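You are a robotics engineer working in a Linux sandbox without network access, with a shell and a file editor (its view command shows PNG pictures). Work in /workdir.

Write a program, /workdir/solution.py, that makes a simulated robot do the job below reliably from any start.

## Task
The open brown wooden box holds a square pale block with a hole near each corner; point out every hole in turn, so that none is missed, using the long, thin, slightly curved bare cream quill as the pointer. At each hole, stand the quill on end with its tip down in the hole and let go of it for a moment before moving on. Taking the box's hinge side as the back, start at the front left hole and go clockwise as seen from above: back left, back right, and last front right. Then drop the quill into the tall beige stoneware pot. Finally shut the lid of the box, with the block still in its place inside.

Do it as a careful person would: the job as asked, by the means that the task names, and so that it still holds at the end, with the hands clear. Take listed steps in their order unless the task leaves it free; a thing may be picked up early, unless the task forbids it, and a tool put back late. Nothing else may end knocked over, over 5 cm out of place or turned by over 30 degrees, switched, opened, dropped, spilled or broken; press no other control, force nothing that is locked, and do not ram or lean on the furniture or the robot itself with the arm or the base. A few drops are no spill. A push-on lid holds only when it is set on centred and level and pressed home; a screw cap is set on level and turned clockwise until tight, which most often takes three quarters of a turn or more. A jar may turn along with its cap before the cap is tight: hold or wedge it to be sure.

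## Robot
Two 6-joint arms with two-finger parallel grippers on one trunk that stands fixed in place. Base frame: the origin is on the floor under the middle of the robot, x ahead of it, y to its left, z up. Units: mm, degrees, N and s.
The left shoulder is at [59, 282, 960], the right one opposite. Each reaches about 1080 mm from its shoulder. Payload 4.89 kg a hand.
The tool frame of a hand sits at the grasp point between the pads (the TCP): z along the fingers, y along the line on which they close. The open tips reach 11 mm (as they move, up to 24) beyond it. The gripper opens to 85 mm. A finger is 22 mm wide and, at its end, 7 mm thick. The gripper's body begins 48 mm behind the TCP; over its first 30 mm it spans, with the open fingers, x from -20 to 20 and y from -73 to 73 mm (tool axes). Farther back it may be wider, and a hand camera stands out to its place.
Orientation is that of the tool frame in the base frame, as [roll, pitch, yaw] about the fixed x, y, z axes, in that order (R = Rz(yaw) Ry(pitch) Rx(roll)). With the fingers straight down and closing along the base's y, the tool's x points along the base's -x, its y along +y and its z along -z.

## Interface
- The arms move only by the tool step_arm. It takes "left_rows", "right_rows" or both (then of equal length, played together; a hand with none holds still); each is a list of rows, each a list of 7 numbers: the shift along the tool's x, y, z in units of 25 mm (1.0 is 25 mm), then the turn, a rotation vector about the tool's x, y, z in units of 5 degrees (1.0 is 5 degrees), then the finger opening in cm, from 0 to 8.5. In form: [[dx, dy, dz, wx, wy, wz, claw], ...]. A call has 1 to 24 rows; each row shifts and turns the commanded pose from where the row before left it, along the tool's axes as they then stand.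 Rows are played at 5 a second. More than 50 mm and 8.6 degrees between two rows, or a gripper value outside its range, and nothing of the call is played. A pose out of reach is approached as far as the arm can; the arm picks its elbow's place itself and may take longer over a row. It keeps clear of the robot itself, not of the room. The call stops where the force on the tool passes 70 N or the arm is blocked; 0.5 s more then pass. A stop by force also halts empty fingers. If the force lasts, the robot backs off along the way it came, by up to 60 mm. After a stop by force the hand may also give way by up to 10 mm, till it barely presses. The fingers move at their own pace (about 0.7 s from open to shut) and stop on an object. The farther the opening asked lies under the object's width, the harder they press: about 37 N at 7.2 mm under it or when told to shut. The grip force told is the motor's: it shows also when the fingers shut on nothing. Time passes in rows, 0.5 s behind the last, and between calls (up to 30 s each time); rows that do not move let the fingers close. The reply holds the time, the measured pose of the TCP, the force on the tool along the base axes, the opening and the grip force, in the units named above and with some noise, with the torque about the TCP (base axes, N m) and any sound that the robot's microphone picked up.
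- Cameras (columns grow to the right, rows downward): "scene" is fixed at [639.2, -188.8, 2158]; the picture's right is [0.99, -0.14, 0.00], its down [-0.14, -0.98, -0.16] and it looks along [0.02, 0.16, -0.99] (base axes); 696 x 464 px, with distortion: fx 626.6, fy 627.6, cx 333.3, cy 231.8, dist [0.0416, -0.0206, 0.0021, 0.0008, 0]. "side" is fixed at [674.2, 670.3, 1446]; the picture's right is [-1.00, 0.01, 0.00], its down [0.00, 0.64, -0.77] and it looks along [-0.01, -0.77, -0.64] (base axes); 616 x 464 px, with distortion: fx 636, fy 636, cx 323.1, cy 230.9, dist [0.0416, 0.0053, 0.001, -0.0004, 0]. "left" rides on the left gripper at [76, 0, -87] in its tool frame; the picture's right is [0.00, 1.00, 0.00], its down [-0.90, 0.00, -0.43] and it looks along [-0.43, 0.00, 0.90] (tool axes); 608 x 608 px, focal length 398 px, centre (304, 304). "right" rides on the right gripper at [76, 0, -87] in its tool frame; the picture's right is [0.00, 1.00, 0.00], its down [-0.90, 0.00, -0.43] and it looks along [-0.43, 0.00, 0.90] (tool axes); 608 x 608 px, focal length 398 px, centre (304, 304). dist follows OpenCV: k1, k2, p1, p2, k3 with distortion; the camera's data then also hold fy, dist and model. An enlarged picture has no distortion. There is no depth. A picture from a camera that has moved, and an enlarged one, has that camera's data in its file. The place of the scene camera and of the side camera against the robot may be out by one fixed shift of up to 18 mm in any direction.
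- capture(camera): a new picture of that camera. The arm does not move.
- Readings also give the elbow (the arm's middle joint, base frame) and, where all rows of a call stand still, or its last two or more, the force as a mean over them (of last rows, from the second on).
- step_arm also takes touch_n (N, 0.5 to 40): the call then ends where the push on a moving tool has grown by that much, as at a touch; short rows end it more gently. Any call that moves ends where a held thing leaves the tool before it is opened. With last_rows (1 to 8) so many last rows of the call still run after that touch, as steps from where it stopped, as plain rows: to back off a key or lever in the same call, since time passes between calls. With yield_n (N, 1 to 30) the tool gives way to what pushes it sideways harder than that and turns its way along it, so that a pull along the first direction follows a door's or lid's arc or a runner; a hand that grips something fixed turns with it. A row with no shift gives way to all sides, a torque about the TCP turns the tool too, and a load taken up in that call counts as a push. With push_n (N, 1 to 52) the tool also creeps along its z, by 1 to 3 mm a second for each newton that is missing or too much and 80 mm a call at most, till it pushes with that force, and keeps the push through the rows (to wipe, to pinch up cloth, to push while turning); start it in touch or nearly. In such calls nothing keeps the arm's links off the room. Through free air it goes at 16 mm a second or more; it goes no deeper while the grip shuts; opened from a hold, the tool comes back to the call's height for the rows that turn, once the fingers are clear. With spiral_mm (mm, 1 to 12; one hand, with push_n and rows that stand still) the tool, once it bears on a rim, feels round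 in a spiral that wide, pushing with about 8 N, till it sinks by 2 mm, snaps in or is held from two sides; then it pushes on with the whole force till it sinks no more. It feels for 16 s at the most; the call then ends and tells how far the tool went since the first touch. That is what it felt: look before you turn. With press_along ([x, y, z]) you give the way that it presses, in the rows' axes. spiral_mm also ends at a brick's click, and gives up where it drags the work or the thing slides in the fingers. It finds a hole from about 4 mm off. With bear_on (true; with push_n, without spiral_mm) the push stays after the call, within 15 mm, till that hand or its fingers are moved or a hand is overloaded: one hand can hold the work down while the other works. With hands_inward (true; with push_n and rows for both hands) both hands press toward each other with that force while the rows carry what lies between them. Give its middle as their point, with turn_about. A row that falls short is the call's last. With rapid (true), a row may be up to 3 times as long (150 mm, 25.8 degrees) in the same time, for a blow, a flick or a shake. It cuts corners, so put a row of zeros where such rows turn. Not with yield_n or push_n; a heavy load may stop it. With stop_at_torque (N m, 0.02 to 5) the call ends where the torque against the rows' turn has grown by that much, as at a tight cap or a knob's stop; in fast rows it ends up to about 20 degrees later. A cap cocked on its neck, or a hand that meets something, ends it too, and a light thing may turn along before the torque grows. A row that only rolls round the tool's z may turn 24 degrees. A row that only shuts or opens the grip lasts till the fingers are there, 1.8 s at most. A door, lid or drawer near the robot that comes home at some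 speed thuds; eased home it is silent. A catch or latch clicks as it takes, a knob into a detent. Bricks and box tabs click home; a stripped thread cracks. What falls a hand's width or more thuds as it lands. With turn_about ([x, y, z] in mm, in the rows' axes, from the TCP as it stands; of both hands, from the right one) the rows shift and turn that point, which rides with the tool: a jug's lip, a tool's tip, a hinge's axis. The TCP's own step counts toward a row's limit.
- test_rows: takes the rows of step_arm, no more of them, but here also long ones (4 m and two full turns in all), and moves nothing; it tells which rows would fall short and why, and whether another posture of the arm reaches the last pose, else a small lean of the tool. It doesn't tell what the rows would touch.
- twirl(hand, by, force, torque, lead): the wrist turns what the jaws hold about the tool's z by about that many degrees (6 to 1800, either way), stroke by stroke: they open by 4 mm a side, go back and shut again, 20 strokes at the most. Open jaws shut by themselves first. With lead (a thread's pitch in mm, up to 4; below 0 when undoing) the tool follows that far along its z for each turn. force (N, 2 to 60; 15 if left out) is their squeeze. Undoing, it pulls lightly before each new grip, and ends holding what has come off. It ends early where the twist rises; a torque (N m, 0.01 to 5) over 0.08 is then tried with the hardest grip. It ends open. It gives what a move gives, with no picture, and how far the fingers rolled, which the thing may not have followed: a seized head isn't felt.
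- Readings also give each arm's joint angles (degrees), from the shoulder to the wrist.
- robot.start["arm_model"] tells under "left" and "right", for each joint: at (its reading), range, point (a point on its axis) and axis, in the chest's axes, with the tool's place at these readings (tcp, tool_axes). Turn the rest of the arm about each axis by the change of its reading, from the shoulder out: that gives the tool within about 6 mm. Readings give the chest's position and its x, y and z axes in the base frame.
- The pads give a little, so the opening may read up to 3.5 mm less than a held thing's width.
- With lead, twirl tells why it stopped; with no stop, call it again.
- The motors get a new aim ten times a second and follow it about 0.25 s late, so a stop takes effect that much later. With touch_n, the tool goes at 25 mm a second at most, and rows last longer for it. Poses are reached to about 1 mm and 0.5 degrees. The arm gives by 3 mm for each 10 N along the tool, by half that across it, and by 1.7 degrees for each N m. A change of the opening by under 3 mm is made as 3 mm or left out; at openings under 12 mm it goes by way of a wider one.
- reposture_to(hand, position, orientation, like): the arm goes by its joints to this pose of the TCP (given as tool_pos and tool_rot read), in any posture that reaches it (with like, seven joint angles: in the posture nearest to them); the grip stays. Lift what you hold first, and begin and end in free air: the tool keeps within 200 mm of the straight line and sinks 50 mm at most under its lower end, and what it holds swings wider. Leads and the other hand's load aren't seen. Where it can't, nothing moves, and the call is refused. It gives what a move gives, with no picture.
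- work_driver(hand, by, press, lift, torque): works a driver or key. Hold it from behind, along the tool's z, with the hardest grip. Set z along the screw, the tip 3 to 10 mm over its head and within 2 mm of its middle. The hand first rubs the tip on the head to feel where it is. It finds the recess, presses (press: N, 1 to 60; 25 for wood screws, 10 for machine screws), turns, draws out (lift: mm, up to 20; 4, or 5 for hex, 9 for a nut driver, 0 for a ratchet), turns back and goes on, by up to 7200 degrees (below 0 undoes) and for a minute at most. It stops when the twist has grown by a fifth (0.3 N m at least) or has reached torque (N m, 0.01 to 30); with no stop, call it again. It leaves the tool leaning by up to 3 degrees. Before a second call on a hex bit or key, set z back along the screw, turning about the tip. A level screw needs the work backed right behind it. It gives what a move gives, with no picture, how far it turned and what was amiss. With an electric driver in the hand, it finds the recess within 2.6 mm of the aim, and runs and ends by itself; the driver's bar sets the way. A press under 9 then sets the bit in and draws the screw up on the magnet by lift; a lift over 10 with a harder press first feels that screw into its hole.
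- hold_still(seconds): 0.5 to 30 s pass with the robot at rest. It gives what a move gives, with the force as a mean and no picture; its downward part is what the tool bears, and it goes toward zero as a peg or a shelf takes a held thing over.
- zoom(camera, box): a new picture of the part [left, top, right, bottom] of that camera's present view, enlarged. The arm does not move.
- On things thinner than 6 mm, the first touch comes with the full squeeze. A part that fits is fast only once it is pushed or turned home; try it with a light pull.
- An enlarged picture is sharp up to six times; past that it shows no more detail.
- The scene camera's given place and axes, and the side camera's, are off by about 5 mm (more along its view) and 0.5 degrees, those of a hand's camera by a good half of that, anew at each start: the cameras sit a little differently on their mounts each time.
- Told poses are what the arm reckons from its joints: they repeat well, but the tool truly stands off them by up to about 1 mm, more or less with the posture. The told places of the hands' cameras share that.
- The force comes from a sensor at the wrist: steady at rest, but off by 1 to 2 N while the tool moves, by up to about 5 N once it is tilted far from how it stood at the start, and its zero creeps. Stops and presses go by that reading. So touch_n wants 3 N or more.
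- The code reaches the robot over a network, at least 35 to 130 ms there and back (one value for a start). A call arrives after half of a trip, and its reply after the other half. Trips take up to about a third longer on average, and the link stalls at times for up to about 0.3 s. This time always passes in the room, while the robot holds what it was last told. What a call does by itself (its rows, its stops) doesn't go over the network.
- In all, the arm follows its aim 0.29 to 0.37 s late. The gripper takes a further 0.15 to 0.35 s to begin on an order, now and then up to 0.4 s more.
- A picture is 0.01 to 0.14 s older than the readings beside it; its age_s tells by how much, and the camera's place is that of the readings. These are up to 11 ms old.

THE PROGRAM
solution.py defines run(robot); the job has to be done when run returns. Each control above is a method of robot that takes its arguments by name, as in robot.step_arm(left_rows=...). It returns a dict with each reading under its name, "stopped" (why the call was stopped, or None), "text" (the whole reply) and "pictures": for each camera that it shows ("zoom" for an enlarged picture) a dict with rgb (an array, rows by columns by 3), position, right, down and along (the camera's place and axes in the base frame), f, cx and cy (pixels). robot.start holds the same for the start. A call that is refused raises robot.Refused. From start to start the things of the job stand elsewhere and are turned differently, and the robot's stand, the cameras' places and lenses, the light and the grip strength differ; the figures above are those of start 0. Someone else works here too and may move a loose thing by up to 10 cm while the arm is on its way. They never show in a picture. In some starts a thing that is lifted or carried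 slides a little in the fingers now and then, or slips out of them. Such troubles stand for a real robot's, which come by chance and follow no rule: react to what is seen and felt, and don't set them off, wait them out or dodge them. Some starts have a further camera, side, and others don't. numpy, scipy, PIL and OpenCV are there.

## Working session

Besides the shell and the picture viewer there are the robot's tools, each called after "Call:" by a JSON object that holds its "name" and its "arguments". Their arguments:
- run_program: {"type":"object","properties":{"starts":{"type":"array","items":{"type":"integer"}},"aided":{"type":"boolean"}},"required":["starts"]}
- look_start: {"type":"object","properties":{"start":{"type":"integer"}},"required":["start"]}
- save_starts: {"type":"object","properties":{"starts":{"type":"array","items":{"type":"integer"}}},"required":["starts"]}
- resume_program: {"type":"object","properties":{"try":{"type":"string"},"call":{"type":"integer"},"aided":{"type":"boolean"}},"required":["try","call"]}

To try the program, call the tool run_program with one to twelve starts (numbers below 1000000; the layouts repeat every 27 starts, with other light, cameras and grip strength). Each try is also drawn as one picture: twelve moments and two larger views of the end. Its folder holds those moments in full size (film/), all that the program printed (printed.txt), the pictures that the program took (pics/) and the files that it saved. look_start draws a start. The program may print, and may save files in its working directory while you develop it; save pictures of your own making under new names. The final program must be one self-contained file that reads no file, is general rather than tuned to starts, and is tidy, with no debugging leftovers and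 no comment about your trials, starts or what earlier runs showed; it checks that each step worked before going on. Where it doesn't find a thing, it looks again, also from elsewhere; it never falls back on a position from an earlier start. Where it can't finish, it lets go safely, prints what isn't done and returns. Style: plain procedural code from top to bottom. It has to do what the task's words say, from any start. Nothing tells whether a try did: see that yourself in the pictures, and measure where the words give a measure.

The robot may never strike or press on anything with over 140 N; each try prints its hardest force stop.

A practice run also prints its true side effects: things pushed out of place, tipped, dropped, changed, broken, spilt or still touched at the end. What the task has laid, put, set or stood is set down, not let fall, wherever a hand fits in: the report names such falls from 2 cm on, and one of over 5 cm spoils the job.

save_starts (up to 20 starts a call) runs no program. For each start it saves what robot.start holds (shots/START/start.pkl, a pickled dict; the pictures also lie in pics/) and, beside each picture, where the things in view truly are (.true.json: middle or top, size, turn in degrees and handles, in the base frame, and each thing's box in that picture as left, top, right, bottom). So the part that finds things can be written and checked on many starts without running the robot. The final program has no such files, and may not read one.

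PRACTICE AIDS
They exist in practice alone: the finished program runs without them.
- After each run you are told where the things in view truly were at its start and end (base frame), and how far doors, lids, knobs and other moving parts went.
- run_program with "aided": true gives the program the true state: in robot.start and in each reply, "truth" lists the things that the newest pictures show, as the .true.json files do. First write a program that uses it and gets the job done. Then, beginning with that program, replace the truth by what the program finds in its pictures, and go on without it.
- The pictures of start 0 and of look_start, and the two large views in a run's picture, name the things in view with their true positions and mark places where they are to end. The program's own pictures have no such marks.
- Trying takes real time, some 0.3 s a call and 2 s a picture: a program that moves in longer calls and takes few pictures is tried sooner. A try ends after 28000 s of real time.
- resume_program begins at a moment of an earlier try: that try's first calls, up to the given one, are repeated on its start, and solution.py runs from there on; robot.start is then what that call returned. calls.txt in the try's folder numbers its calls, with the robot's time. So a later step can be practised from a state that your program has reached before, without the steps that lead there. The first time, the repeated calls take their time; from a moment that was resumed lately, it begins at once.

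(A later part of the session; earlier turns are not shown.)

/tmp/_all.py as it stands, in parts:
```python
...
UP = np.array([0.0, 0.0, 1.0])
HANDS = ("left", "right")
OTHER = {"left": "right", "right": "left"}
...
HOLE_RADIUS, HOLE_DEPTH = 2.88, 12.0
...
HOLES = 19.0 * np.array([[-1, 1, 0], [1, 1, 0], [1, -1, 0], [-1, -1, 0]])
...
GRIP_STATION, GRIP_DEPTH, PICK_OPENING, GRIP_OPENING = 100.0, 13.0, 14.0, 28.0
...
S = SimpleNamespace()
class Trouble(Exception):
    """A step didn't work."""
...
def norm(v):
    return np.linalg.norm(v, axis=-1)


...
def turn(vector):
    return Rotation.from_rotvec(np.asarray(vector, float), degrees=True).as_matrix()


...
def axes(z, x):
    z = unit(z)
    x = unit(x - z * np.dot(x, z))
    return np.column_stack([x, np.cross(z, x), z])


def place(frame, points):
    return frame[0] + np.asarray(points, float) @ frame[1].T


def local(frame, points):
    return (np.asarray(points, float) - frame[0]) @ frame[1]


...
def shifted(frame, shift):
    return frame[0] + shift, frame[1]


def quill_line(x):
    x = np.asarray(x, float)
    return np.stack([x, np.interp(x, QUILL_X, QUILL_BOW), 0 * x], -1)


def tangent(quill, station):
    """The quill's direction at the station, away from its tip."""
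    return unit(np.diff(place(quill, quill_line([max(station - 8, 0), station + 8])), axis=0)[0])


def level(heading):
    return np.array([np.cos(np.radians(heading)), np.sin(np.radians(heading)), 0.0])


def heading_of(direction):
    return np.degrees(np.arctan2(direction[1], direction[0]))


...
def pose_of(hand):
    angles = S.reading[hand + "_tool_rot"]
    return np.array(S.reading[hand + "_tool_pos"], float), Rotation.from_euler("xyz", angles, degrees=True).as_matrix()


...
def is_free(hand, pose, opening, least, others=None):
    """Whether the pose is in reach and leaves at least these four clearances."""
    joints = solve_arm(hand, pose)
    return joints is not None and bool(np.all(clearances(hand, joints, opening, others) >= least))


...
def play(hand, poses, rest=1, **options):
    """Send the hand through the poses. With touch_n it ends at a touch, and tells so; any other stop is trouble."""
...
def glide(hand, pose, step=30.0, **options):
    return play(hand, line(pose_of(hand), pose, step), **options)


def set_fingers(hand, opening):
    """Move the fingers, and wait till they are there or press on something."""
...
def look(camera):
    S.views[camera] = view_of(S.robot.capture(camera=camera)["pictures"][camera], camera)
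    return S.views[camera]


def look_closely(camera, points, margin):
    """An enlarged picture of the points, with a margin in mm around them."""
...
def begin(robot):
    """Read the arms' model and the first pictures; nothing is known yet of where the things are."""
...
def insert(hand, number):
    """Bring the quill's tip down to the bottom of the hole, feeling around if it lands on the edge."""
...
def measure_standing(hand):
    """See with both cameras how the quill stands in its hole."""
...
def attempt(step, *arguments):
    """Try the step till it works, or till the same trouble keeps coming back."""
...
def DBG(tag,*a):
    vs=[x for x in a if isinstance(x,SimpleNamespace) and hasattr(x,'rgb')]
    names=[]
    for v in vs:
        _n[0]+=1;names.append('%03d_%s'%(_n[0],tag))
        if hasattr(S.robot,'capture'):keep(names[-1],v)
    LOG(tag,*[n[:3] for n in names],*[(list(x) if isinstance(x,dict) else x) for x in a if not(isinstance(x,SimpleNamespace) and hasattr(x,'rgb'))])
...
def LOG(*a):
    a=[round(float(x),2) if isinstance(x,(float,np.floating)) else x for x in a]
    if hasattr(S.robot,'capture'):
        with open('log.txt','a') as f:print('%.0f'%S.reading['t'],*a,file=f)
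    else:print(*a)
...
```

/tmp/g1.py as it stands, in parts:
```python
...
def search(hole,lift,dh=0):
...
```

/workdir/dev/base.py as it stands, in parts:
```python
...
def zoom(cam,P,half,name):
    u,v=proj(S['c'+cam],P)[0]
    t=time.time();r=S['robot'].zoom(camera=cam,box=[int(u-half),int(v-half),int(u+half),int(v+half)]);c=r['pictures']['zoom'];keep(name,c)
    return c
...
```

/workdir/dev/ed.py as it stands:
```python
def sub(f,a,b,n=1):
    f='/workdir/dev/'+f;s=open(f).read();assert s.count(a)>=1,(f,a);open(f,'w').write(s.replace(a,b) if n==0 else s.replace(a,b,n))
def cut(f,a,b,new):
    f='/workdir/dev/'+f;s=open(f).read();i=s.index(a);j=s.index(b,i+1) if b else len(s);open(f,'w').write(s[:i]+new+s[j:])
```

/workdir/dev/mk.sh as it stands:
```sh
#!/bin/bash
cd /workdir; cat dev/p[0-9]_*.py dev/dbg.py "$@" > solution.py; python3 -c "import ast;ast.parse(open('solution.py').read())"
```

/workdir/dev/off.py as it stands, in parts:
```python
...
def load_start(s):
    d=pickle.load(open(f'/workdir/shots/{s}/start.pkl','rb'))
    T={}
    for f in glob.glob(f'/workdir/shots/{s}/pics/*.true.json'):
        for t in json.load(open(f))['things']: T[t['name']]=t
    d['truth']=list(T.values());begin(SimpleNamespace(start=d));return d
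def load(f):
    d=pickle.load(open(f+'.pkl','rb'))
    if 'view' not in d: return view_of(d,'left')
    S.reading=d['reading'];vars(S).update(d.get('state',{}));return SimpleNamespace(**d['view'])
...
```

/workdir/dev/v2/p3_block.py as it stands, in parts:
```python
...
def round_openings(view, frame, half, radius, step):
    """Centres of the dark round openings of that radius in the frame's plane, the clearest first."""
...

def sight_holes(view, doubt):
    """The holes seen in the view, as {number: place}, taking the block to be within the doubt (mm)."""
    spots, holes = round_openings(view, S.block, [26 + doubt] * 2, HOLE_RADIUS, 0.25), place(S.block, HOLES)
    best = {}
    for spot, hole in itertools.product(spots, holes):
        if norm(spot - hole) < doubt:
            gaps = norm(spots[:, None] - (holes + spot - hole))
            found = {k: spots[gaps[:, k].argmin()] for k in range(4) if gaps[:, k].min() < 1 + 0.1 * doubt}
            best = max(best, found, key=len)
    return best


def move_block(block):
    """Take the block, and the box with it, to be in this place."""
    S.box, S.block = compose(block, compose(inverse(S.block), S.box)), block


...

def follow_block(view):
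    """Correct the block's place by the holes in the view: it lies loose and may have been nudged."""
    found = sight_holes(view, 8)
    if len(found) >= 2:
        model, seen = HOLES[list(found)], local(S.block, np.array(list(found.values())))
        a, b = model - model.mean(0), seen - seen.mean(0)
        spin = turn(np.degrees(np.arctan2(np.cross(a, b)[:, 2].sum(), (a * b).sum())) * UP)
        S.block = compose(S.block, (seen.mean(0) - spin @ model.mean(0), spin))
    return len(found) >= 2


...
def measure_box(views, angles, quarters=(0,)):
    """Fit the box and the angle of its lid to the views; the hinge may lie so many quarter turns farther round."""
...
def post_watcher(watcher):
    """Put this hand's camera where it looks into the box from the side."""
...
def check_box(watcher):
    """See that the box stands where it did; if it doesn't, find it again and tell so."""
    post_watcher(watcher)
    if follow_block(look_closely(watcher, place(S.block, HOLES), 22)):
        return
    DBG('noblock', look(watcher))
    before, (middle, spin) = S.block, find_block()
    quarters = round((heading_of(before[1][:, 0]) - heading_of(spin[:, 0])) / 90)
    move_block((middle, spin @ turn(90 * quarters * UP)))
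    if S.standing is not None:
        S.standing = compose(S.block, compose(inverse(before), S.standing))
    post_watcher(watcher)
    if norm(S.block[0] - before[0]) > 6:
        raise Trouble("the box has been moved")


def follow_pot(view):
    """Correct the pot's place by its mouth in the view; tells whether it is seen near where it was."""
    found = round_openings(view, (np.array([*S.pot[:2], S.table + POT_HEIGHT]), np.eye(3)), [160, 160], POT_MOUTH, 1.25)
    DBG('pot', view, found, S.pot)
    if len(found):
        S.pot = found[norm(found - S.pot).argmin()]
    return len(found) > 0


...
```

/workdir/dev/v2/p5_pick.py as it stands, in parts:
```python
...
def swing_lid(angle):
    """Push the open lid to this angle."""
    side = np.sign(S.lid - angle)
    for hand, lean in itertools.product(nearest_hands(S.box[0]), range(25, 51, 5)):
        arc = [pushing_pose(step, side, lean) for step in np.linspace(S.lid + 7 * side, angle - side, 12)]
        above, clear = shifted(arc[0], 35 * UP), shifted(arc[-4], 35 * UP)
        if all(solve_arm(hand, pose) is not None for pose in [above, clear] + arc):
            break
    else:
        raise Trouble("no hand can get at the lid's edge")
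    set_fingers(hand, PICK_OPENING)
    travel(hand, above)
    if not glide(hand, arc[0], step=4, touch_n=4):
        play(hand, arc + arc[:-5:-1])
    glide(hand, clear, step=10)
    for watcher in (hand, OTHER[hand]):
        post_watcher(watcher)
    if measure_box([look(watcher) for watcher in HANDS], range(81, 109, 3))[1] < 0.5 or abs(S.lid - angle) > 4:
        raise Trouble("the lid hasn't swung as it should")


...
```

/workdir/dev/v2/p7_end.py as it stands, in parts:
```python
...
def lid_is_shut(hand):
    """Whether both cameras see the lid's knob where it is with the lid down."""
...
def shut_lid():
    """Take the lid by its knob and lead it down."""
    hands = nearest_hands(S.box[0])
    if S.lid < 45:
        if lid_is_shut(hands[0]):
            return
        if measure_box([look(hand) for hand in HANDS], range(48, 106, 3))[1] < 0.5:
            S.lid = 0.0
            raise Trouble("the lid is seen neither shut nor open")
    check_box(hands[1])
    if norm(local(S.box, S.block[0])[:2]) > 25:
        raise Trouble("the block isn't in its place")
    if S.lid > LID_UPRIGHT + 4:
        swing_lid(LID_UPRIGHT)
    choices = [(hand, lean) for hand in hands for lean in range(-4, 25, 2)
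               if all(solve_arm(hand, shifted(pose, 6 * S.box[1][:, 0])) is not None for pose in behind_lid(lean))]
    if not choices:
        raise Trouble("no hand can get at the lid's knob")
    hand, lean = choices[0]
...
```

View /tmp/m.png

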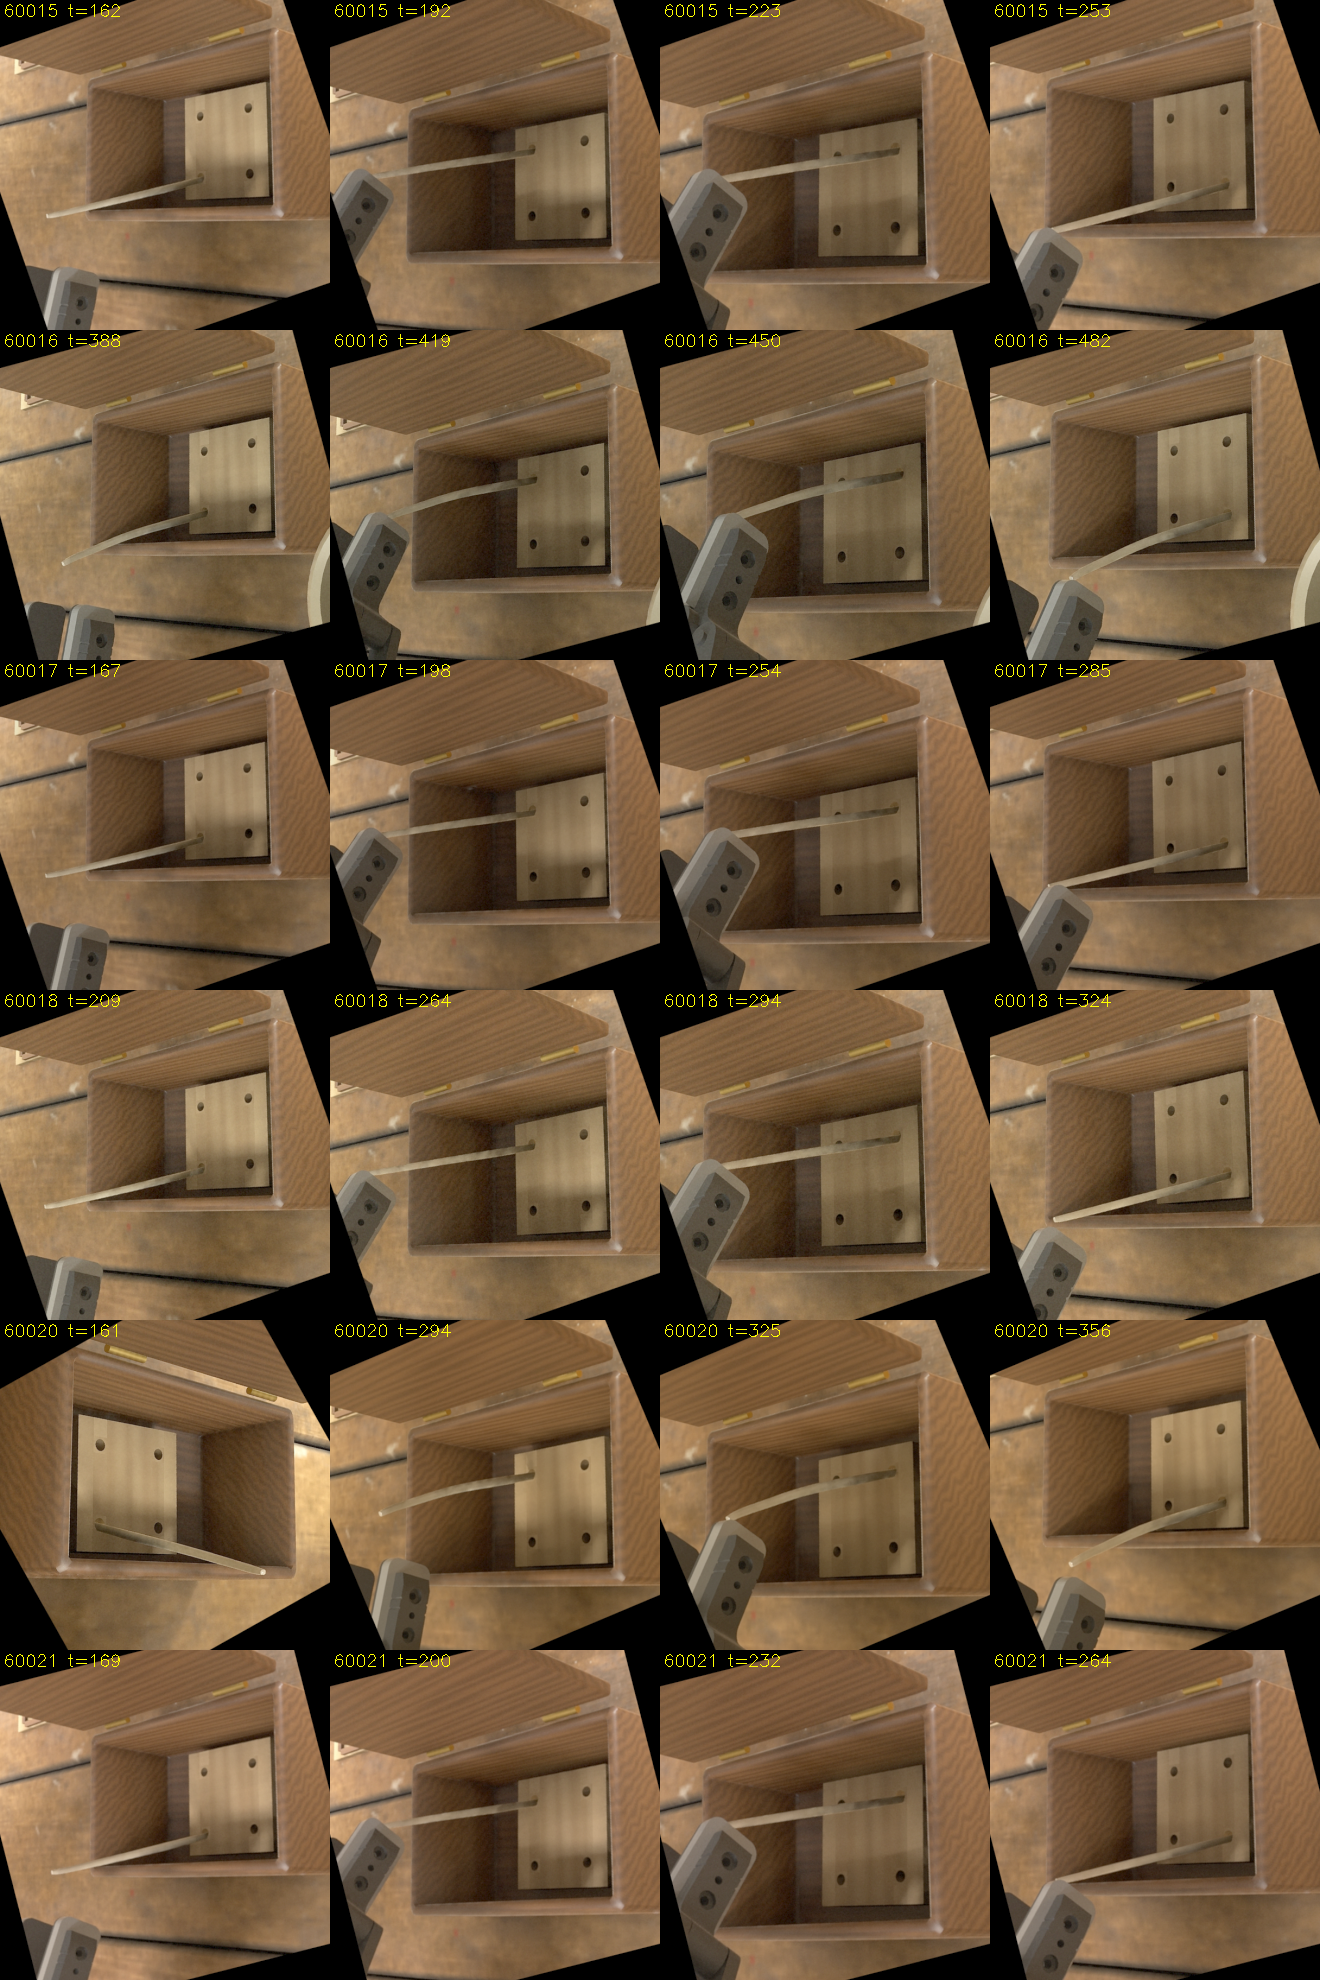

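```bash
cd /workdir; cat > /tmp/x3.py <<'EOF'

def state(hand):
    for r in (lambda:S.robot.zoom(camera=OTHER[hand],box=[230,230,378,378]),lambda:S.robot.capture(camera=OTHER[hand]),lambda:S.robot.capture(camera=hand)):
        T={x['name']:x for x in r()['truth']}
        q=T.get('curved long quill')
        if q:return np.array(q['centre']+[q['yaw'],q['tilt']])
    return np.zeros(5)
# slant, depth, opening, target, roll
COND=[(50,13,28,1,0),(50,13,12,1,0),(50,13,28,0,0),(70,18,28,1,0),(50,-2,28,1,0),(50,13,28,1,7),(50,13,28,2.4,0)]
def run(robot):
    begin(robot);attempt(find_box);attempt(find_pot);attempt(point_out,0)
    hand=S.worker;rng=np.random.default_rng(int(S.block[0][0]*100));order=rng.permutation(len(COND))
    try:
      for b in range(2*len(COND)):
        c=order[b%len(COND)];slant,depth,opening,target,roll=COND[c]
        quill=S.standing
        point,along=place(quill,quill_line(GRIP_STATION)),tangent(quill,GRIP_STATION)
        for heading in sorted(range(-60,61,10),key=abs):
            forward=axes(along,level(heading_of(S.box[1][:,0])+heading))[:,0]
            O=axes(forward*np.sin(np.radians(slant))-along*np.cos(np.radians(slant)),-along)@turn(roll*UP)
            base=point-depth*O[:,2],O
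            if all(is_free(hand,shifted(base,-k*O[:,2]),28,(10,4,0,-99)) for k in(0,45)):break
        else:
            LOG('NOPOSE',c);continue
        last=state(hand)
        set_fingers(hand,28);glide(hand,shifted(base,-45*O[:,2]),step=12,rest=0);glide(hand,base,step=10,rest=1)
        set_fingers(hand,opening)
        for k in range(9):
            S.opening[hand]=float(target);play(hand,[],rest=5)
            s=state(hand);w=S.reading[hand+'_gripper_width'];d=s-last;last=s
            jolt=abs(d[2])>1.5 or norm(d[:2])>3.5
            LOG('P',c,k,int(jolt),d,w,S.reading[hand+'_grasp_force'])
            S.opening[hand]=float(opening)
            play(hand,[pose_of(hand)]*3+[shifted(base,rng.normal(0,0.5,3))],rest=0)
            if jolt or not 1.2<w<6:break
        set_fingers(hand,28);glide(hand,shifted(base,-45*O[:,2]),step=12,rest=1)
        measure_standing(hand)
    except Trouble as t:
        LOG('STOP',t)
EOF
bash dev/mk.sh /tmp/x3.py
```

```text
(no output)
```

Call:
{"name": "run_program", "arguments": {"starts": [4001,4002,4003,4004,4005,4006,4007,4008,4009,4010,4011,4012], "aided": true}}

```text
start 4001: the program ran to its end; ended at 484 s after 289 calls; force stops 0; side effects: none; picture: runs/055_start4001/film.png
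truly, at the start (base frame, mm): curved long quill middle [682.0, 106.0, 762.0], turned 26.0 degrees; first jig hole top [761.0, 269.0, 771.0], turned -90.0 degrees; third jig hole top [799.0, 269.0, 771.0], turned -90.0 degrees; fourth jig hole top [799.0, 231.0, 771.0], turned -90.0 degrees; second jig hole top [761.0, 231.0, 771.0], turned -90.0 degrees; stoneware feather pot middle [775.0, -81.0, 822.0], turned -115.0 degrees; chair box lid middle [832.0, 250.0, 882.0], turned to 92.1 degrees (shut 0.0, open 105.0)
truly, at the end (base frame, mm): curved long quill middle [751.0, 276.0, 830.0], turned -160.0 degrees; first jig hole top [760.0, 281.0, 771.0], turned -81.0 degrees; third jig hole top [798.0, 287.0, 771.0], turned -81.0 degrees; fourth jig hole top [804.0, 250.0, 771.0], turned -81.0 degrees; second jig hole top [766.0, 244.0, 771.0], turned -81.0 degrees; stoneware feather pot middle [775.0, -81.0, 822.0], turned -115.0 degrees; chair box lid middle [836.0, 250.0, 882.0], turned to 96.5 degrees (shut 0.0, open 105.0); wooden chair box middle [780.0, 250.0, 795.0], turned -90.0 degrees; four-hole leg jig middle [782.0, 265.0, 774.0], turned -81.0 degrees; dark grey feather middle [932.0, 90.0, 763.0], turned 65.0 degrees; thick quill rail middle [981.0, 135.0, 762.0], turned -112.0 degrees; small spotted feather middle [1010.0, 124.0, 763.0], turned 6.0 degrees; thin clear quill tube middle [1042.0, 99.0, 761.0], turned -54.0 degrees; pointed clear quill tube middle [1040.0, 168.0, 762.0], turned -92.0 degrees; barred wing feather middle [1019.0, -14.0, 764.0], turned -21.0 degrees; tan downy feather middle [1045.0, 12.0, 764.0], turned -12.0 degrees
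truly, parts that move: chair box lid turns from 0 (shut) to 105 (open) degrees: 92.1 at the start, 92.1 to 96.5 on the way, 96.5 at the end
Trouble: the quill has left the fingers

start 4002: the program ran to its end; ended at 429 s after 262 calls; force stops 0; side effects: none; picture: runs/055_start4002/film.png
truly, at the start (base frame, mm): curved long quill middle [723.0, -129.0, 762.0], turned -98.0 degrees; first jig hole top [861.0, 219.0, 771.0], turned -90.0 degrees; third jig hole top [899.0, 219.0, 771.0], turned -90.0 degrees; fourth jig hole top [899.0, 181.0, 771.0], turned -90.0 degrees; second jig hole top [861.0, 181.0, 771.0], turned -90.0 degrees; stoneware feather pot middle [917.0, -386.0, 822.0], turned -125.0 degrees; chair box lid middle [932.0, 200.0, 882.0], turned to 92.1 degrees (shut 0.0, open 105.0)
truly, at the end (base frame, mm): curved long quill middle [847.0, 217.0, 829.0], turned -161.0 degrees; first jig hole top [858.0, 223.0, 771.0], turned -79.0 degrees; third jig hole top [895.0, 231.0, 771.0], turned -79.0 degrees; fourth jig hole top [902.0, 193.0, 771.0], turned -79.0 degrees; second jig hole top [865.0, 186.0, 771.0], turned -79.0 degrees; stoneware feather pot middle [917.0, -386.0, 822.0], turned -125.0 degrees; chair box lid middle [942.0, 200.0, 880.0], turned to 105.0 degrees (shut 0.0, open 105.0); wooden chair box middle [879.0, 200.0, 795.0], turned -90.0 degrees; four-hole leg jig middle [880.0, 208.0, 774.0], turned -79.0 degrees
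truly, parts that move: chair box lid turns from 0 (shut) to 105 (open) degrees: 92.1 at the start, 92.1 to 105 on the way, 105 at the end

start 4003: the program ran to its end; ended at 331 s after 192 calls; force stops 0; side effects: none; picture: runs/055_start4003/film.png
truly, at the start (base frame, mm): curved long quill middle [702.0, -178.0, 762.0], turned -136.0 degrees; first jig hole top [811.0, 219.0, 771.0], turned -90.0 degrees; third jig hole top [849.0, 219.0, 771.0], turned -90.0 degrees; fourth jig hole top [849.0, 181.0, 771.0], turned -90.0 degrees; second jig hole top [811.0, 181.0, 771.0], turned -90.0 degrees; stoneware feather pot middle [749.0, -331.0, 822.0], turned -178.0 degrees; chair box lid middle [882.0, 200.0, 882.0], turned to 92.1 degrees (shut 0.0, open 105.0)
truly, at the end (base frame, mm): curved long quill middle [797.0, 226.0, 830.0], turned 178.0 degrees; first jig hole top [809.0, 228.0, 771.0], turned -83.0 degrees; third jig hole top [847.0, 233.0, 771.0], turned -83.0 degrees; fourth jig hole top [852.0, 195.0, 771.0], turned -83.0 degrees; second jig hole top [814.0, 190.0, 771.0], turned -83.0 degrees; stoneware feather pot middle [749.0, -331.0, 822.0], turned -178.0 degrees; chair box lid middle [884.0, 200.0, 882.0], turned to 94.7 degrees (shut 0.0, open 105.0); wooden chair box middle [830.0, 200.0, 795.0], turned -90.0 degrees; four-hole leg jig middle [831.0, 212.0, 774.0], turned -83.0 degrees; dark grey feather middle [982.0, 40.0, 763.0], turned 65.0 degrees
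truly, parts that move: chair box lid turns from 0 (shut) to 105 (open) degrees: 92.1 at the start, 92.1 to 94.7 on the way, 94.7 at the end

start 4004: the program ran to its end; ended at 514 s after 313 calls; force stops 0; side effects: none; picture: runs/055_start4004/film.png
truly, at the start (base frame, mm): curved long quill middle [890.0, -144.0, 762.0], turned 78.0 degrees; first jig hole top [811.0, 269.0, 771.0], turned -90.0 degrees; third jig hole top [849.0, 269.0, 771.0], turned -90.0 degrees; fourth jig hole top [849.0, 231.0, 771.0], turned -90.0 degrees; second jig hole top [811.0, 231.0, 771.0], turned -90.0 degrees; stoneware feather pot middle [864.0, -334.0, 822.0], turned -122.0 degrees; chair box lid middle [882.0, 250.0, 882.0], turned to 92.1 degrees (shut 0.0, open 105.0)
truly, at the end (base frame, mm): curved long quill middle [804.0, 280.0, 830.0], turned -161.0 degrees; first jig hole top [812.0, 284.0, 771.0], turned -84.0 degrees; third jig hole top [850.0, 288.0, 771.0], turned -84.0 degrees; fourth jig hole top [854.0, 250.0, 771.0], turned -84.0 degrees; second jig hole top [816.0, 247.0, 771.0], turned -84.0 degrees; stoneware feather pot middle [864.0, -334.0, 822.0], turned -122.0 degrees; chair box lid middle [893.0, 250.0, 880.0], turned to 105.0 degrees (shut 0.0, open 105.0); wooden chair box middle [830.0, 250.0, 795.0], turned -90.0 degrees; four-hole leg jig middle [833.0, 267.0, 774.0], turned -84.0 degrees; dark grey feather middle [982.0, 90.0, 763.0], turned 65.0 degrees; thick quill rail middle [1031.0, 135.0, 762.0], turned -112.0 degrees; small spotted feather middle [1060.0, 124.0, 763.0], turned 6.0 degrees; white quill offcut middle [1083.0, 45.0, 762.0], turned -34.0 degrees; thin clear quill tube middle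 [1092.0, 99.0, 761.0], turned -54.0 degrees; pointed clear quill tube middle [1090.0, 168.0, 762.0], turned -92.0 degrees; barred wing feather middle [1069.0, -14.0, 764.0], turned -21.0 degrees
truly, parts that move: chair box lid turns from 0 (shut) to 105 (open) degrees: 92.1 at the start, 92.1 to 105 on the way, 105 at the end
Trouble: the quill has left the fingers

start 4005: the program ran to its end; ended at 578 s after 349 calls; force stops 0; side effects: none; picture: runs/055_start4005/film.png
truly, at the start (base frame, mm): curved long quill middle [744.0, -121.0, 762.0], turned -159.0 degrees; first jig hole top [761.0, 219.0, 771.0], turned -90.0 degrees; third jig hole top [799.0, 219.0, 771.0], turned -90.0 degrees; fourth jig hole top [799.0, 181.0, 771.0], turned -90.0 degrees; second jig hole top [761.0, 181.0, 771.0], turned -90.0 degrees; stoneware feather pot middle [663.0, -214.0, 822.0], turned 79.0 degrees; chair box lid middle [832.0, 200.0, 882.0], turned to 92.1 degrees (shut 0.0, open 105.0); wooden chair box middle [780.0, 200.0, 795.0], turned -90.0 degrees; four-hole leg jig middle [780.0, 200.0, 774.0], turned -90.0 degrees
truly, at the end (base frame, mm): curved long quill middle [759.0, 221.0, 830.0], turned -85.0 degrees; first jig hole top [759.0, 232.0, 771.0], turned -81.0 degrees; third jig hole top [797.0, 238.0, 771.0], turned -81.0 degrees; fourth jig hole top [803.0, 200.0, 771.0], turned -81.0 degrees; second jig hole top [765.0, 194.0, 771.0], turned -81.0 degrees; stoneware feather pot middle [663.0, -214.0, 822.0], turned 79.0 degrees; chair box lid middle [843.0, 200.0, 880.0], turned to 105.0 degrees (shut 0.0, open 105.0); wooden chair box middle [780.0, 200.0, 795.0], turned -90.0 degrees; four-hole leg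 jig middle [781.0, 216.0, 774.0], turned -81.0 degrees; dark grey feather middle [932.0, 40.0, 763.0], turned 65.0 degrees; thick quill rail middle [981.0, 85.0, 762.0], turned -112.0 degrees; small spotted feather middle [1010.0, 75.0, 763.0], turned 6.0 degrees; thin clear quill tube middle [1042.0, 49.0, 761.0], turned -54.0 degrees; pointed clear quill tube middle [1040.0, 118.0, 762.0], turned -92.0 degrees; pencil middle [975.0, 325.0, 764.0], turned 3.0 degrees; barred wing feather middle [1019.0, -64.0, 764.0], turned -21.0 degrees
truly, parts that move: chair box lid turns from 0 (shut) to 105 (open) degrees: 92.1 at the start, 92.1 to 105 on the way, 105 at the end

start 4006: the program ran to its end; ended at 299 s after 164 calls; force stops 0; side effects: none; picture: runs/055_start4006/film.png
truly, at the start (base frame, mm): curved long quill middle [732.0, -13.0, 762.0], turned 121.0 degrees; first jig hole top [811.0, 169.0, 771.0], turned -90.0 degrees; third jig hole top [849.0, 169.0, 771.0], turned -90.0 degrees; fourth jig hole top [849.0, 131.0, 771.0], turned -90.0 degrees; second jig hole top [811.0, 131.0, 771.0], turned -90.0 degrees; stoneware feather pot middle [793.0, -282.0, 822.0], turned 132.0 degrees; chair box lid middle [882.0, 150.0, 882.0], turned to 92.1 degrees (shut 0.0, open 105.0)
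truly, at the end (base frame, mm): curved long quill middle [802.0, 175.0, 830.0], turned -169.0 degrees; first jig hole top [812.0, 180.0, 771.0], turned -84.0 degrees; third jig hole top [850.0, 184.0, 771.0], turned -84.0 degrees; fourth jig hole top [854.0, 146.0, 771.0], turned -84.0 degrees; second jig hole top [816.0, 142.0, 771.0], turned -84.0 degrees; stoneware feather pot middle [793.0, -282.0, 822.0], turned 132.0 degrees; chair box lid middle [885.0, 150.0, 882.0], turned to 94.8 degrees (shut 0.0, open 105.0); wooden chair box middle [830.0, 150.0, 795.0], turned -90.0 degrees; four-hole leg jig middle [833.0, 163.0, 774.0], turned -84.0 degrees; dark grey feather middle [982.0, -10.0, 763.0], turned 65.0 degrees; thick quill rail middle [1031.0, 35.0, 762.0], turned -112.0 degrees; small spotted feather middle [1060.0, 24.0, 763.0], turned 6.0 degrees; pointed clear quill tube middle [1090.0, 68.0, 762.0], turned -92.0 degrees; barred wing feather middle [1069.0, -114.0, 764.0], turned -21.0 degrees; tan downy feather middle [1095.0, -88.0, 764.0], turned -12.0 degrees; short quill rail middle [1107.0, -20.0, 762.0], turned -92.0 degrees
truly, parts that move: chair box lid turns from 0 (shut) to 105 (open) degrees: 92.1 at the start, 92.1 to 94.8 on the way, 94.8 at the end

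start 4007: the program ran to its end; ended at 274 s after 140 calls; force stops 0; side effects: leg jig tipped; chair box was pushed out of place; leg jig was pushed out of place; quill upright curved is still touched; picture: runs/055_start4007/film.png
truly, at the start (base frame, mm): curved long quill middle [680.0, -1.0, 762.0], turned -162.0 degrees; first jig hole top [761.0, 169.0, 771.0], turned -90.0 degrees; third jig hole top [799.0, 169.0, 771.0], turned -90.0 degrees; fourth jig hole top [799.0, 131.0, 771.0], turned -90.0 degrees; second jig hole top [761.0, 131.0, 771.0], turned -90.0 degrees; stoneware feather pot middle [713.0, -175.0, 822.0], turned 145.0 degrees; chair box lid middle [832.0, 150.0, 882.0], turned to 92.1 degrees (shut 0.0, open 105.0)
truly, at the end (base frame, mm): curved long quill middle [640.0, 49.0, 1038.0], turned -30.0 degrees; first jig hole top [593.0, 82.0, 1013.0], turned -127.0 degrees; third jig hole top [602.0, 70.0, 978.0], turned -127.0 degrees; fourth jig hole top [579.0, 40.0, 983.0], turned -127.0 degrees; second jig hole top [571.0, 52.0, 1018.0], turned -127.0 degrees; stoneware feather pot middle [713.0, -175.0, 822.0], turned 145.0 degrees; chair box lid middle [785.0, 140.0, 880.0], turned to 105.0 degrees (shut 0.0, open 105.0); four-hole leg jig middle [589.0, 59.0, 999.0], turned -127.0 degrees; wooden chair box middle [725.0, 161.0, 795.0], turned -109.0 degrees; dark grey feather middle [932.0, -10.0, 763.0], turned 65.0 degrees; thick quill rail middle [981.0, 35.0, 762.0], turned -112.0 degrees
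truly, parts that move: chair box lid turns from 0 (shut) to 105 (open) degrees: 92.1 at the start, 92.1 to 105 on the way, 105 at the end

start 4008: the program ran to its end; ended at 338 s after 198 calls; force stops 0; side effects: none; picture: runs/055_start4008/film.png
truly, at the start (base frame, mm): curved long quill middle [743.0, 23.0, 762.0], turned -166.0 degrees; first jig hole top [861.0, 269.0, 771.0], turned -90.0 degrees; third jig hole top [899.0, 269.0, 771.0], turned -90.0 degrees; fourth jig hole top [899.0, 231.0, 771.0], turned -90.0 degrees; second jig hole top [861.0, 231.0, 771.0], turned -90.0 degrees; stoneware feather pot middle [784.0, -150.0, 822.0], turned -41.0 degrees; chair box lid middle [932.0, 250.0, 882.0], turned to 92.1 degrees (shut 0.0, open 105.0)
truly, at the end (base frame, mm): curved long quill middle [855.0, 271.0, 830.0], turned -125.0 degrees; first jig hole top [860.0, 279.0, 771.0], turned -81.0 degrees; third jig hole top [898.0, 285.0, 771.0], turned -81.0 degrees; fourth jig hole top [904.0, 248.0, 771.0], turned -81.0 degrees; second jig hole top [866.0, 242.0, 771.0], turned -81.0 degrees; stoneware feather pot middle [784.0, -150.0, 822.0], turned -41.0 degrees; chair box lid middle [935.0, 250.0, 882.0], turned to 94.9 degrees (shut 0.0, open 105.0); wooden chair box middle [880.0, 250.0, 795.0], turned -90.0 degrees; four-hole leg jig middle [882.0, 264.0, 774.0], turned -81.0 degrees
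truly, parts that move: chair box lid turns from 0 (shut) to 105 (open) degrees: 92.1 at the start, 92.1 to 94.9 on the way, 94.9 at the end

start 4009: the program ran to its end; ended at 253 s after 129 calls; force stops 0; side effects: none; picture: runs/055_start4009/film.png
truly, at the start (base frame, mm): curved long quill middle [778.0, 14.0, 762.0], turned -34.0 degrees; first jig hole top [861.0, 219.0, 771.0], turned -90.0 degrees; third jig hole top [899.0, 219.0, 771.0], turned -90.0 degrees; fourth jig hole top [899.0, 181.0, 771.0], turned -90.0 degrees; second jig hole top [861.0, 181.0, 771.0], turned -90.0 degrees; stoneware feather pot middle [796.0, -381.0, 822.0], turned 108.0 degrees; chair box lid middle [932.0, 200.0, 882.0], turned to 92.1 degrees (shut 0.0, open 105.0)
truly, at the end (base frame, mm): curved long quill middle [850.0, 222.0, 830.0], turned -152.0 degrees; first jig hole top [859.0, 229.0, 771.0], turned -81.0 degrees; third jig hole top [896.0, 235.0, 771.0], turned -81.0 degrees; fourth jig hole top [903.0, 198.0, 771.0], turned -81.0 degrees; second jig hole top [865.0, 192.0, 771.0], turned -81.0 degrees; stoneware feather pot middle [796.0, -381.0, 822.0], turned 108.0 degrees; chair box lid middle [933.0, 200.0, 882.0], turned to 92.5 degrees (shut 0.0, open 105.0); wooden chair box middle [880.0, 200.0, 795.0], turned -90.0 degrees; four-hole leg jig middle [881.0, 213.0, 774.0], turned -81.0 degrees
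truly, parts that move: chair box lid turns from 0 (shut) to 105 (open) degrees: 92.1 at the start, 92.1 to 92.5 on the way, 92.5 at the end

start 4010: the program ran to its end; ended at 354 s after 213 calls; force stops 0; side effects: none; picture: runs/055_start4010/film.png
truly, at the start (base frame, mm): curved long quill middle [794.0, -111.0, 762.0], turned -130.0 degrees; first jig hole top [761.0, 169.0, 771.0], turned -90.0 degrees; third jig hole top [799.0, 169.0, 771.0], turned -90.0 degrees; fourth jig hole top [799.0, 131.0, 771.0], turned -90.0 degrees; second jig hole top [761.0, 131.0, 771.0], turned -90.0 degrees; stoneware feather pot middle [806.0, -448.0, 822.0], turned -144.0 degrees; chair box lid middle [832.0, 150.0, 882.0], turned to 92.1 degrees (shut 0.0, open 105.0); wooden chair box middle [780.0, 150.0, 795.0], turned -90.0 degrees
truly, at the end (base frame, mm): curved long quill middle [762.0, 181.0, 831.0], turned 72.0 degrees; first jig hole top [765.0, 184.0, 771.0], turned -95.0 degrees; third jig hole top [802.0, 180.0, 771.0], turned -95.0 degrees; fourth jig hole top [799.0, 142.0, 771.0], turned -95.0 degrees; second jig hole top [761.0, 146.0, 771.0], turned -95.0 degrees; stoneware feather pot middle [806.0, -448.0, 822.0], turned -144.0 degrees; chair box lid middle [843.0, 150.0, 880.0], turned to 105.0 degrees (shut 0.0, open 105.0); wooden chair box middle [780.0, 150.0, 795.0], turned -90.0 degrees; four-hole leg jig middle [782.0, 163.0, 774.0], turned -95.0 degrees; dark grey feather middle [932.0, -10.0, 763.0], turned 65.0 degrees; thick quill rail middle [981.0, 35.0, 762.0], turned -112.0 degrees; small spotted feather middle [1010.0, 24.0, 763.0], turned 6.0 degrees; white quill offcut middle [1033.0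, -55.0, 762.0], turned -34.0 degrees; thin clear quill tube middle [1042.0, -1.0, 761.0], turned -54.0 degrees; pointed clear quill tube middle [1040.0, 68.0, 762.0], turned -92.0 degrees; barred wing feather middle [1019.0, -114.0, 764.0], turned -21.0 degrees
truly, parts that move: chair box lid turns from 0 (shut) to 105 (open) degrees: 92.1 at the start, 92.1 to 105 on the way, 105 at the end

start 4011: the program ran to its end; ended at 235 s after 119 calls; force stops 0; side effects: none; picture: runs/055_start4011/film.png
truly, at the start (base frame, mm): curved long quill middle [712.0, 139.0, 762.0], turned 29.0 degrees; first jig hole top [811.0, 169.0, 771.0], turned -90.0 degrees; third jig hole top [849.0, 169.0, 771.0], turned -90.0 degrees; fourth jig hole top [849.0, 131.0, 771.0], turned -90.0 degrees; second jig hole top [811.0, 131.0, 771.0], turned -90.0 degrees; stoneware feather pot middle [785.0, -69.0, 822.0], turned -116.0 degrees; chair box lid middle [882.0, 150.0, 882.0], turned to 92.1 degrees (shut 0.0, open 105.0)
truly, at the end (base frame, mm): curved long quill middle [801.0, 175.0, 830.0], turned -179.0 degrees; first jig hole top [812.0, 178.0, 771.0], turned -83.0 degrees; third jig hole top [850.0, 183.0, 771.0], turned -83.0 degrees; fourth jig hole top [854.0, 145.0, 771.0], turned -83.0 degrees; second jig hole top [817.0, 140.0, 771.0], turned -83.0 degrees; stoneware feather pot middle [785.0, -69.0, 822.0], turned -116.0 degrees; chair box lid middle [882.0, 150.0, 882.0], turned to 92.3 degrees (shut 0.0, open 105.0); wooden chair box middle [830.0, 150.0, 795.0], turned -90.0 degrees; four-hole leg jig middle [833.0, 162.0, 774.0], turned -83.0 degrees; dark grey feather middle [982.0, -10.0, 763.0], turned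 65.0 degrees; thick quill rail middle [1031.0, 35.0, 762.0], turned -112.0 degrees; small spotted feather middle [1060.0, 24.0, 763.0], turned 6.0 degrees; thin clear quill tube middle [1092.0, -1.0, 761.0], turned -54.0 degrees; pointed clear quill tube middle [1090.0, 68.0, 762.0], turned -92.0 degrees; barred wing feather middle [1069.0, -114.0, 764.0], turned -21.0 degrees; tan downy feather middle [1095.0, -88.0, 764.0], turned -12.0 degrees
truly, parts that move: chair box lid turns from 0 (shut) to 105 (open) degrees: 92.1 at the start, 92.1 to 92.3 on the way, 92.3 at the end

start 4012: the program ran to its end; ended at 540 s after 331 calls; force stops 0; side effects: none; picture: runs/055_start4012/film.png
truly, at the start (base frame, mm): curved long quill middle [721.0, 16.0, 762.0], turned 84.0 degrees; first jig hole top [761.0, 219.0, 771.0], turned -90.0 degrees; third jig hole top [799.0, 219.0, 771.0], turned -90.0 degrees; fourth jig hole top [799.0, 181.0, 771.0], turned -90.0 degrees; second jig hole top [761.0, 181.0, 771.0], turned -90.0 degrees; stoneware feather pot middle [720.0, -250.0, 822.0], turned 4.0 degrees; chair box lid middle [832.0, 200.0, 882.0], turned to 92.1 degrees (shut 0.0, open 105.0); wooden chair box middle [780.0, 200.0, 795.0], turned -90.0 degrees
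truly, at the end (base frame, mm): curved long quill middle [750.0, 229.0, 830.0], turned -160.0 degrees; first jig hole top [759.0, 235.0, 771.0], turned -80.0 degrees; third jig hole top [797.0, 242.0, 771.0], turned -80.0 degrees; fourth jig hole top [803.0, 204.0, 771.0], turned -80.0 degrees; second jig hole top [766.0, 198.0, 771.0], turned -80.0 degrees; stoneware feather pot middle [720.0, -250.0, 822.0], turned 4.0 degrees; chair box lid middle [843.0, 200.0, 880.0], turned to 105.0 degrees (shut 0.0, open 105.0); wooden chair box middle [780.0, 200.0, 795.0], turned -90.0 degrees; four-hole leg jig middle [781.0, 220.0, 774.0], turned -80.0 degrees; plywood gluing jig middle [945.0, 435.0, 765.0], turned -90.0 degrees; pencil middle [975.0, 325.0, 764.0], turned 3.0 degrees; wooden seat blank middle [1020.0, 540.0, 761.0], turned -82.0 degrees; wooden parts tray middle [935.0, 665.0, 767.0], turned -90.0 degrees; dark grey feather middle [932.0, 40.0, 763.0], turned 65.0 degrees
truly, parts that move: chair box lid turns from 0 (shut) to 105 (open) degrees: 92.1 at the start, 92.1 to 105 on the way, 105 at the end
```

```bash
cd /workdir; python3 - <<'EOF'
import glob,re,collections
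n=collections.Counter();J=collections.defaultdict(list)
for d in sorted(glob.glob('runs/055*')):
    L=open(d+'/log.txt').read().splitlines()
    for l in L:
        w=l.split()
        if w[1]=='P':
            c=int(w[2]);n[c]+=1
            if w[4]=='1':J[c].append((d[-2:],w[3],re.sub(r'\s+',' ',re.search(r'\[(.*)\]',l).group(1)).replace('.',''),w[-2]))
    print(d[-4:],sum(l.split()[1]=='P' for l in L),[l for l in L if 'STOP' in l or 'NOPOSE' in l][-1:])
for c in sorted(n):print(c,n[c],len(J[c]),J[c])
EOF
tail -12 runs/055_start4007/log.txt | cut -c1-200
```

```text
4001 28 ['484 STOP the box has been moved']
4002 36 ["429 STOP the block with the holes isn't found"]
4003 19 ["330 STOP the block with the holes isn't found"]
4004 37 ['514 STOP the box has been moved']
4005 56 ['578 STOP the box has been moved']
4006 18 ['299 STOP the box has been moved']
4007 7 ["274 STOP the block with the holes isn't found"]
4008 19 ["338 STOP the block with the holes isn't found"]
4009 2 ["252 STOP the block with the holes isn't found"]
4010 29 ['354 STOP the box has been moved']
4011 1 ['235 STOP the box has been moved']
4012 46 ['540 STOP the box has been moved']
0 45 0 []
1 45 0 []
2 43 1 [('07', '6', ' 5 -11 5 -26 -1', '0.0')]
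3 27 0 []
4 47 2 [('02', '8', '-1 1 8 -7 -3', '4.0'), ('10', '1', '-4 -1 3 0 0', '3.2')]
5 19 8 [('01', '0', ' 0 5 1 -334 0', '3.6'), ('03', '0', ' 0 4 1 -334 1', '3.5'), ('04', '0', ' 6 4 2 -319 -9', '3.1'), ('05', '1', ' 13 -5 0 80 -15', '0.0'), ('08', '0', ' 0 4 1 -336 0', '3.5'), ('09', '1', ' 3 2 0 9 -3', '3.7'), ('11', '0', ' 1 5 1 24 1', '3.6'), ('12', '0', ' 0 4 1 -328 0', '3.6')]
6 72 0 []
202 P 2 5 0 [ 1.  2.  0. -1. -1.] 3.6 27.7
206 P 2 6 1 [  5. -11.   5. -26.  -1.] 0.0 25.5
210 noblock 031
222 over 032
228 over 033
242 over 034
249 over 035
254 over 036
260 over 037
264 over 038
274 over 039
274 STOP the block with the holes isn't found
```

```bash
cd /workdir; grep -h "^[0-9]* P 6" runs/055*/log.txt | awk '{print $(NF-1),$NF}' | sort | uniq -c | sort -k1nr | head -5;  grep -h "^[0-9]* P 0" runs/055*/log.txt | awk '{print $(NF-1),int($NF)}' | sort | uniq -c | head; grep -h "^[0-9]* P 6" runs/055*/log.txt | awk '{print int($NF)}' | sort | uniq -c
cat > /tmp/e6.py <<'EOF'
import sys; sys.path.insert(0,'dev')
from ed import *
cut('p3_block.py','def sight_holes(','def move_block','''def sight_holes(view, doubt):
    """The holes seen in the view, as {number: place}, taking the block to be within the doubt (mm)."""
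    spots, best = round_openings(view, S.block, [26 + doubt] * 2, HOLE_RADIUS, 0.25), {}
    for spin, spot, hole in itertools.product(sorted(range(-12, 13, 3), key=abs), spots, HOLES):
        if norm(spot - place(S.block, hole)) < doubt:
            gaps = norm(spots[:, None] - place((spot, S.block[1] @ turn(spin * UP)), HOLES - hole))
            found = {k: spots[gaps[:, k].argmin()] for k in range(4) if gaps[:, k].min() < 1 + 0.1 * doubt}
            best = max(best, found, key=len)
    return best


''')
sub('p3_block.py','''def follow_block(view):
    """Correct the block's place by the holes in the view: it lies loose and may have been nudged."""
    found = sight_holes(view, 8)
    if len(found) >= 2:''','''def follow_block(view, doubt=8, least=2):
    """Correct the block's place if the view shows enough of its holes: it lies loose and may have been nudged."""
    found = sight_holes(view, doubt)
    if len(found) >= least:''')
sub('p3_block.py','''spin @ model.mean(0), spin))
    return len(found) >= 2''','''spin @ model.mean(0), spin))
    return len(found) >= least''')
sub('p3_block.py','''    if follow_block(look_closely(watcher, place(S.block, HOLES), 22)):
        return
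    DBG('noblock', look(watcher))''','''    if any(follow_block(look_closely(watcher, place(S.block, HOLES), 14 + doubt), doubt, least)
           for doubt, least in ((8, 2), (24, 3))):
        return
    DBG('noblock', look(watcher))''')
sub('p3_block.py','''def follow_pot(view):''','''def measure_lid(hand):
    """See with both cameras how far the lid stands open, this hand moving first; tells whether it is made out."""
    before = S.box, S.lid
    for watcher in (hand, OTHER[hand]):
        post_watcher(watcher)
    if measure_box([look(watcher) for watcher in HANDS], range(48, 109, 3))[1] > 0.5:
        return True
    S.box, S.lid = before
    return False


def follow_pot(view):''')
sub('p5_pick.py','''    for watcher in (hand, OTHER[hand]):
        post_watcher(watcher)
    if measure_box([look(watcher) for watcher in HANDS], range(81, 109, 3))[1] < 0.5 or abs(S.lid - angle) > 4:''','''    if not measure_lid(hand) or abs(S.lid - angle) > 4:''')
sub('p7_end.py','''    if S.lid < 45:
        if lid_is_shut(hands[0]):
            return
        if measure_box([look(hand) for hand in HANDS], range(48, 106, 3))[1] < 0.5:
            S.lid = 0.0
            raise Trouble("the lid is seen neither shut nor open")
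    check_box(hands[1])
''','''    if S.lid > 45:
        check_box(hands[1])
    elif lid_is_shut(hands[0]):
        return
    if not measure_lid(hands[0]) and S.lid < 45:
        raise Trouble("the lid is seen neither shut nor open")
''')
EOF
python3 /tmp/e6.py
cat > /tmp/t.py <<'EOF'
exec(open('/workdir/dev/off.py').read())
load_start(60019)
for f in sorted(glob.glob('runs/055*/*noblock.pkl')):
    v=load(f[:-4]);b=S.block
    print(f[9:18],list(sight_holes(v,8)),list(sight_holes(v,24)),follow_block(v,24,3),local(b,S.block[0]),round(heading_of(S.block[1][:,0])),S.block[0])
EOF
python3 /tmp/t.py
```

```text
      4 3.6 39.7
      3 3.6 19.8
      3 3.6 19.9
      3 3.6 33.6
      2 3.5 28.5
      9 3.5 28
      2 3.6 19
      7 3.6 20
      9 3.6 33
      7 3.7 38
      2 3.7 39
      5 4.0 20
      4 4.0 21
      1 12
      8 13
     11 19
      7 20
      7 26
      2 27
      7 28
      2 29
      1 32
      7 33
      1 34
     14 39
      4 40
start4001 [] [] False [0. 0. 0.] -1 [778.81 251.76 782.73]
start4002 [] [] False [0. 0. 0.] -1 [879.33 205.5  782.46]
start4003 [] [2] False [0. 0. 0.] 1 [827.85 198.98 783.13]
start4004 [] [1] False [0. 0. 0.] -2 [829.46 253.24 782.79]
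start4005 [] [1] False [0. 0. 0.] 3 [778.78 204.69 782.96]
start4006 [] [] False [0. 0. 0.] 2 [831.5  151.71 782.39]
start4007 [] [] False [0. 0. 0.] 1 [779.21 150.25 783.11]
start4008 [] [] False [0. 0. 0.] 0 [879.83 250.56 782.33]
start4009 [] [] False [0. 0. 0.] 1 [879.1  200.16 782.73]
start4010 [] [2, 3] False [0. 0. 0.] 2 [777.78 153.24 782.25]
start4011 [] [] False [0. 0. 0.] 0 [830.48 149.04 782.92]
start4012 [] [] False [0. 0. 0.] -1 [777.58 203.52 784.2 ]
```

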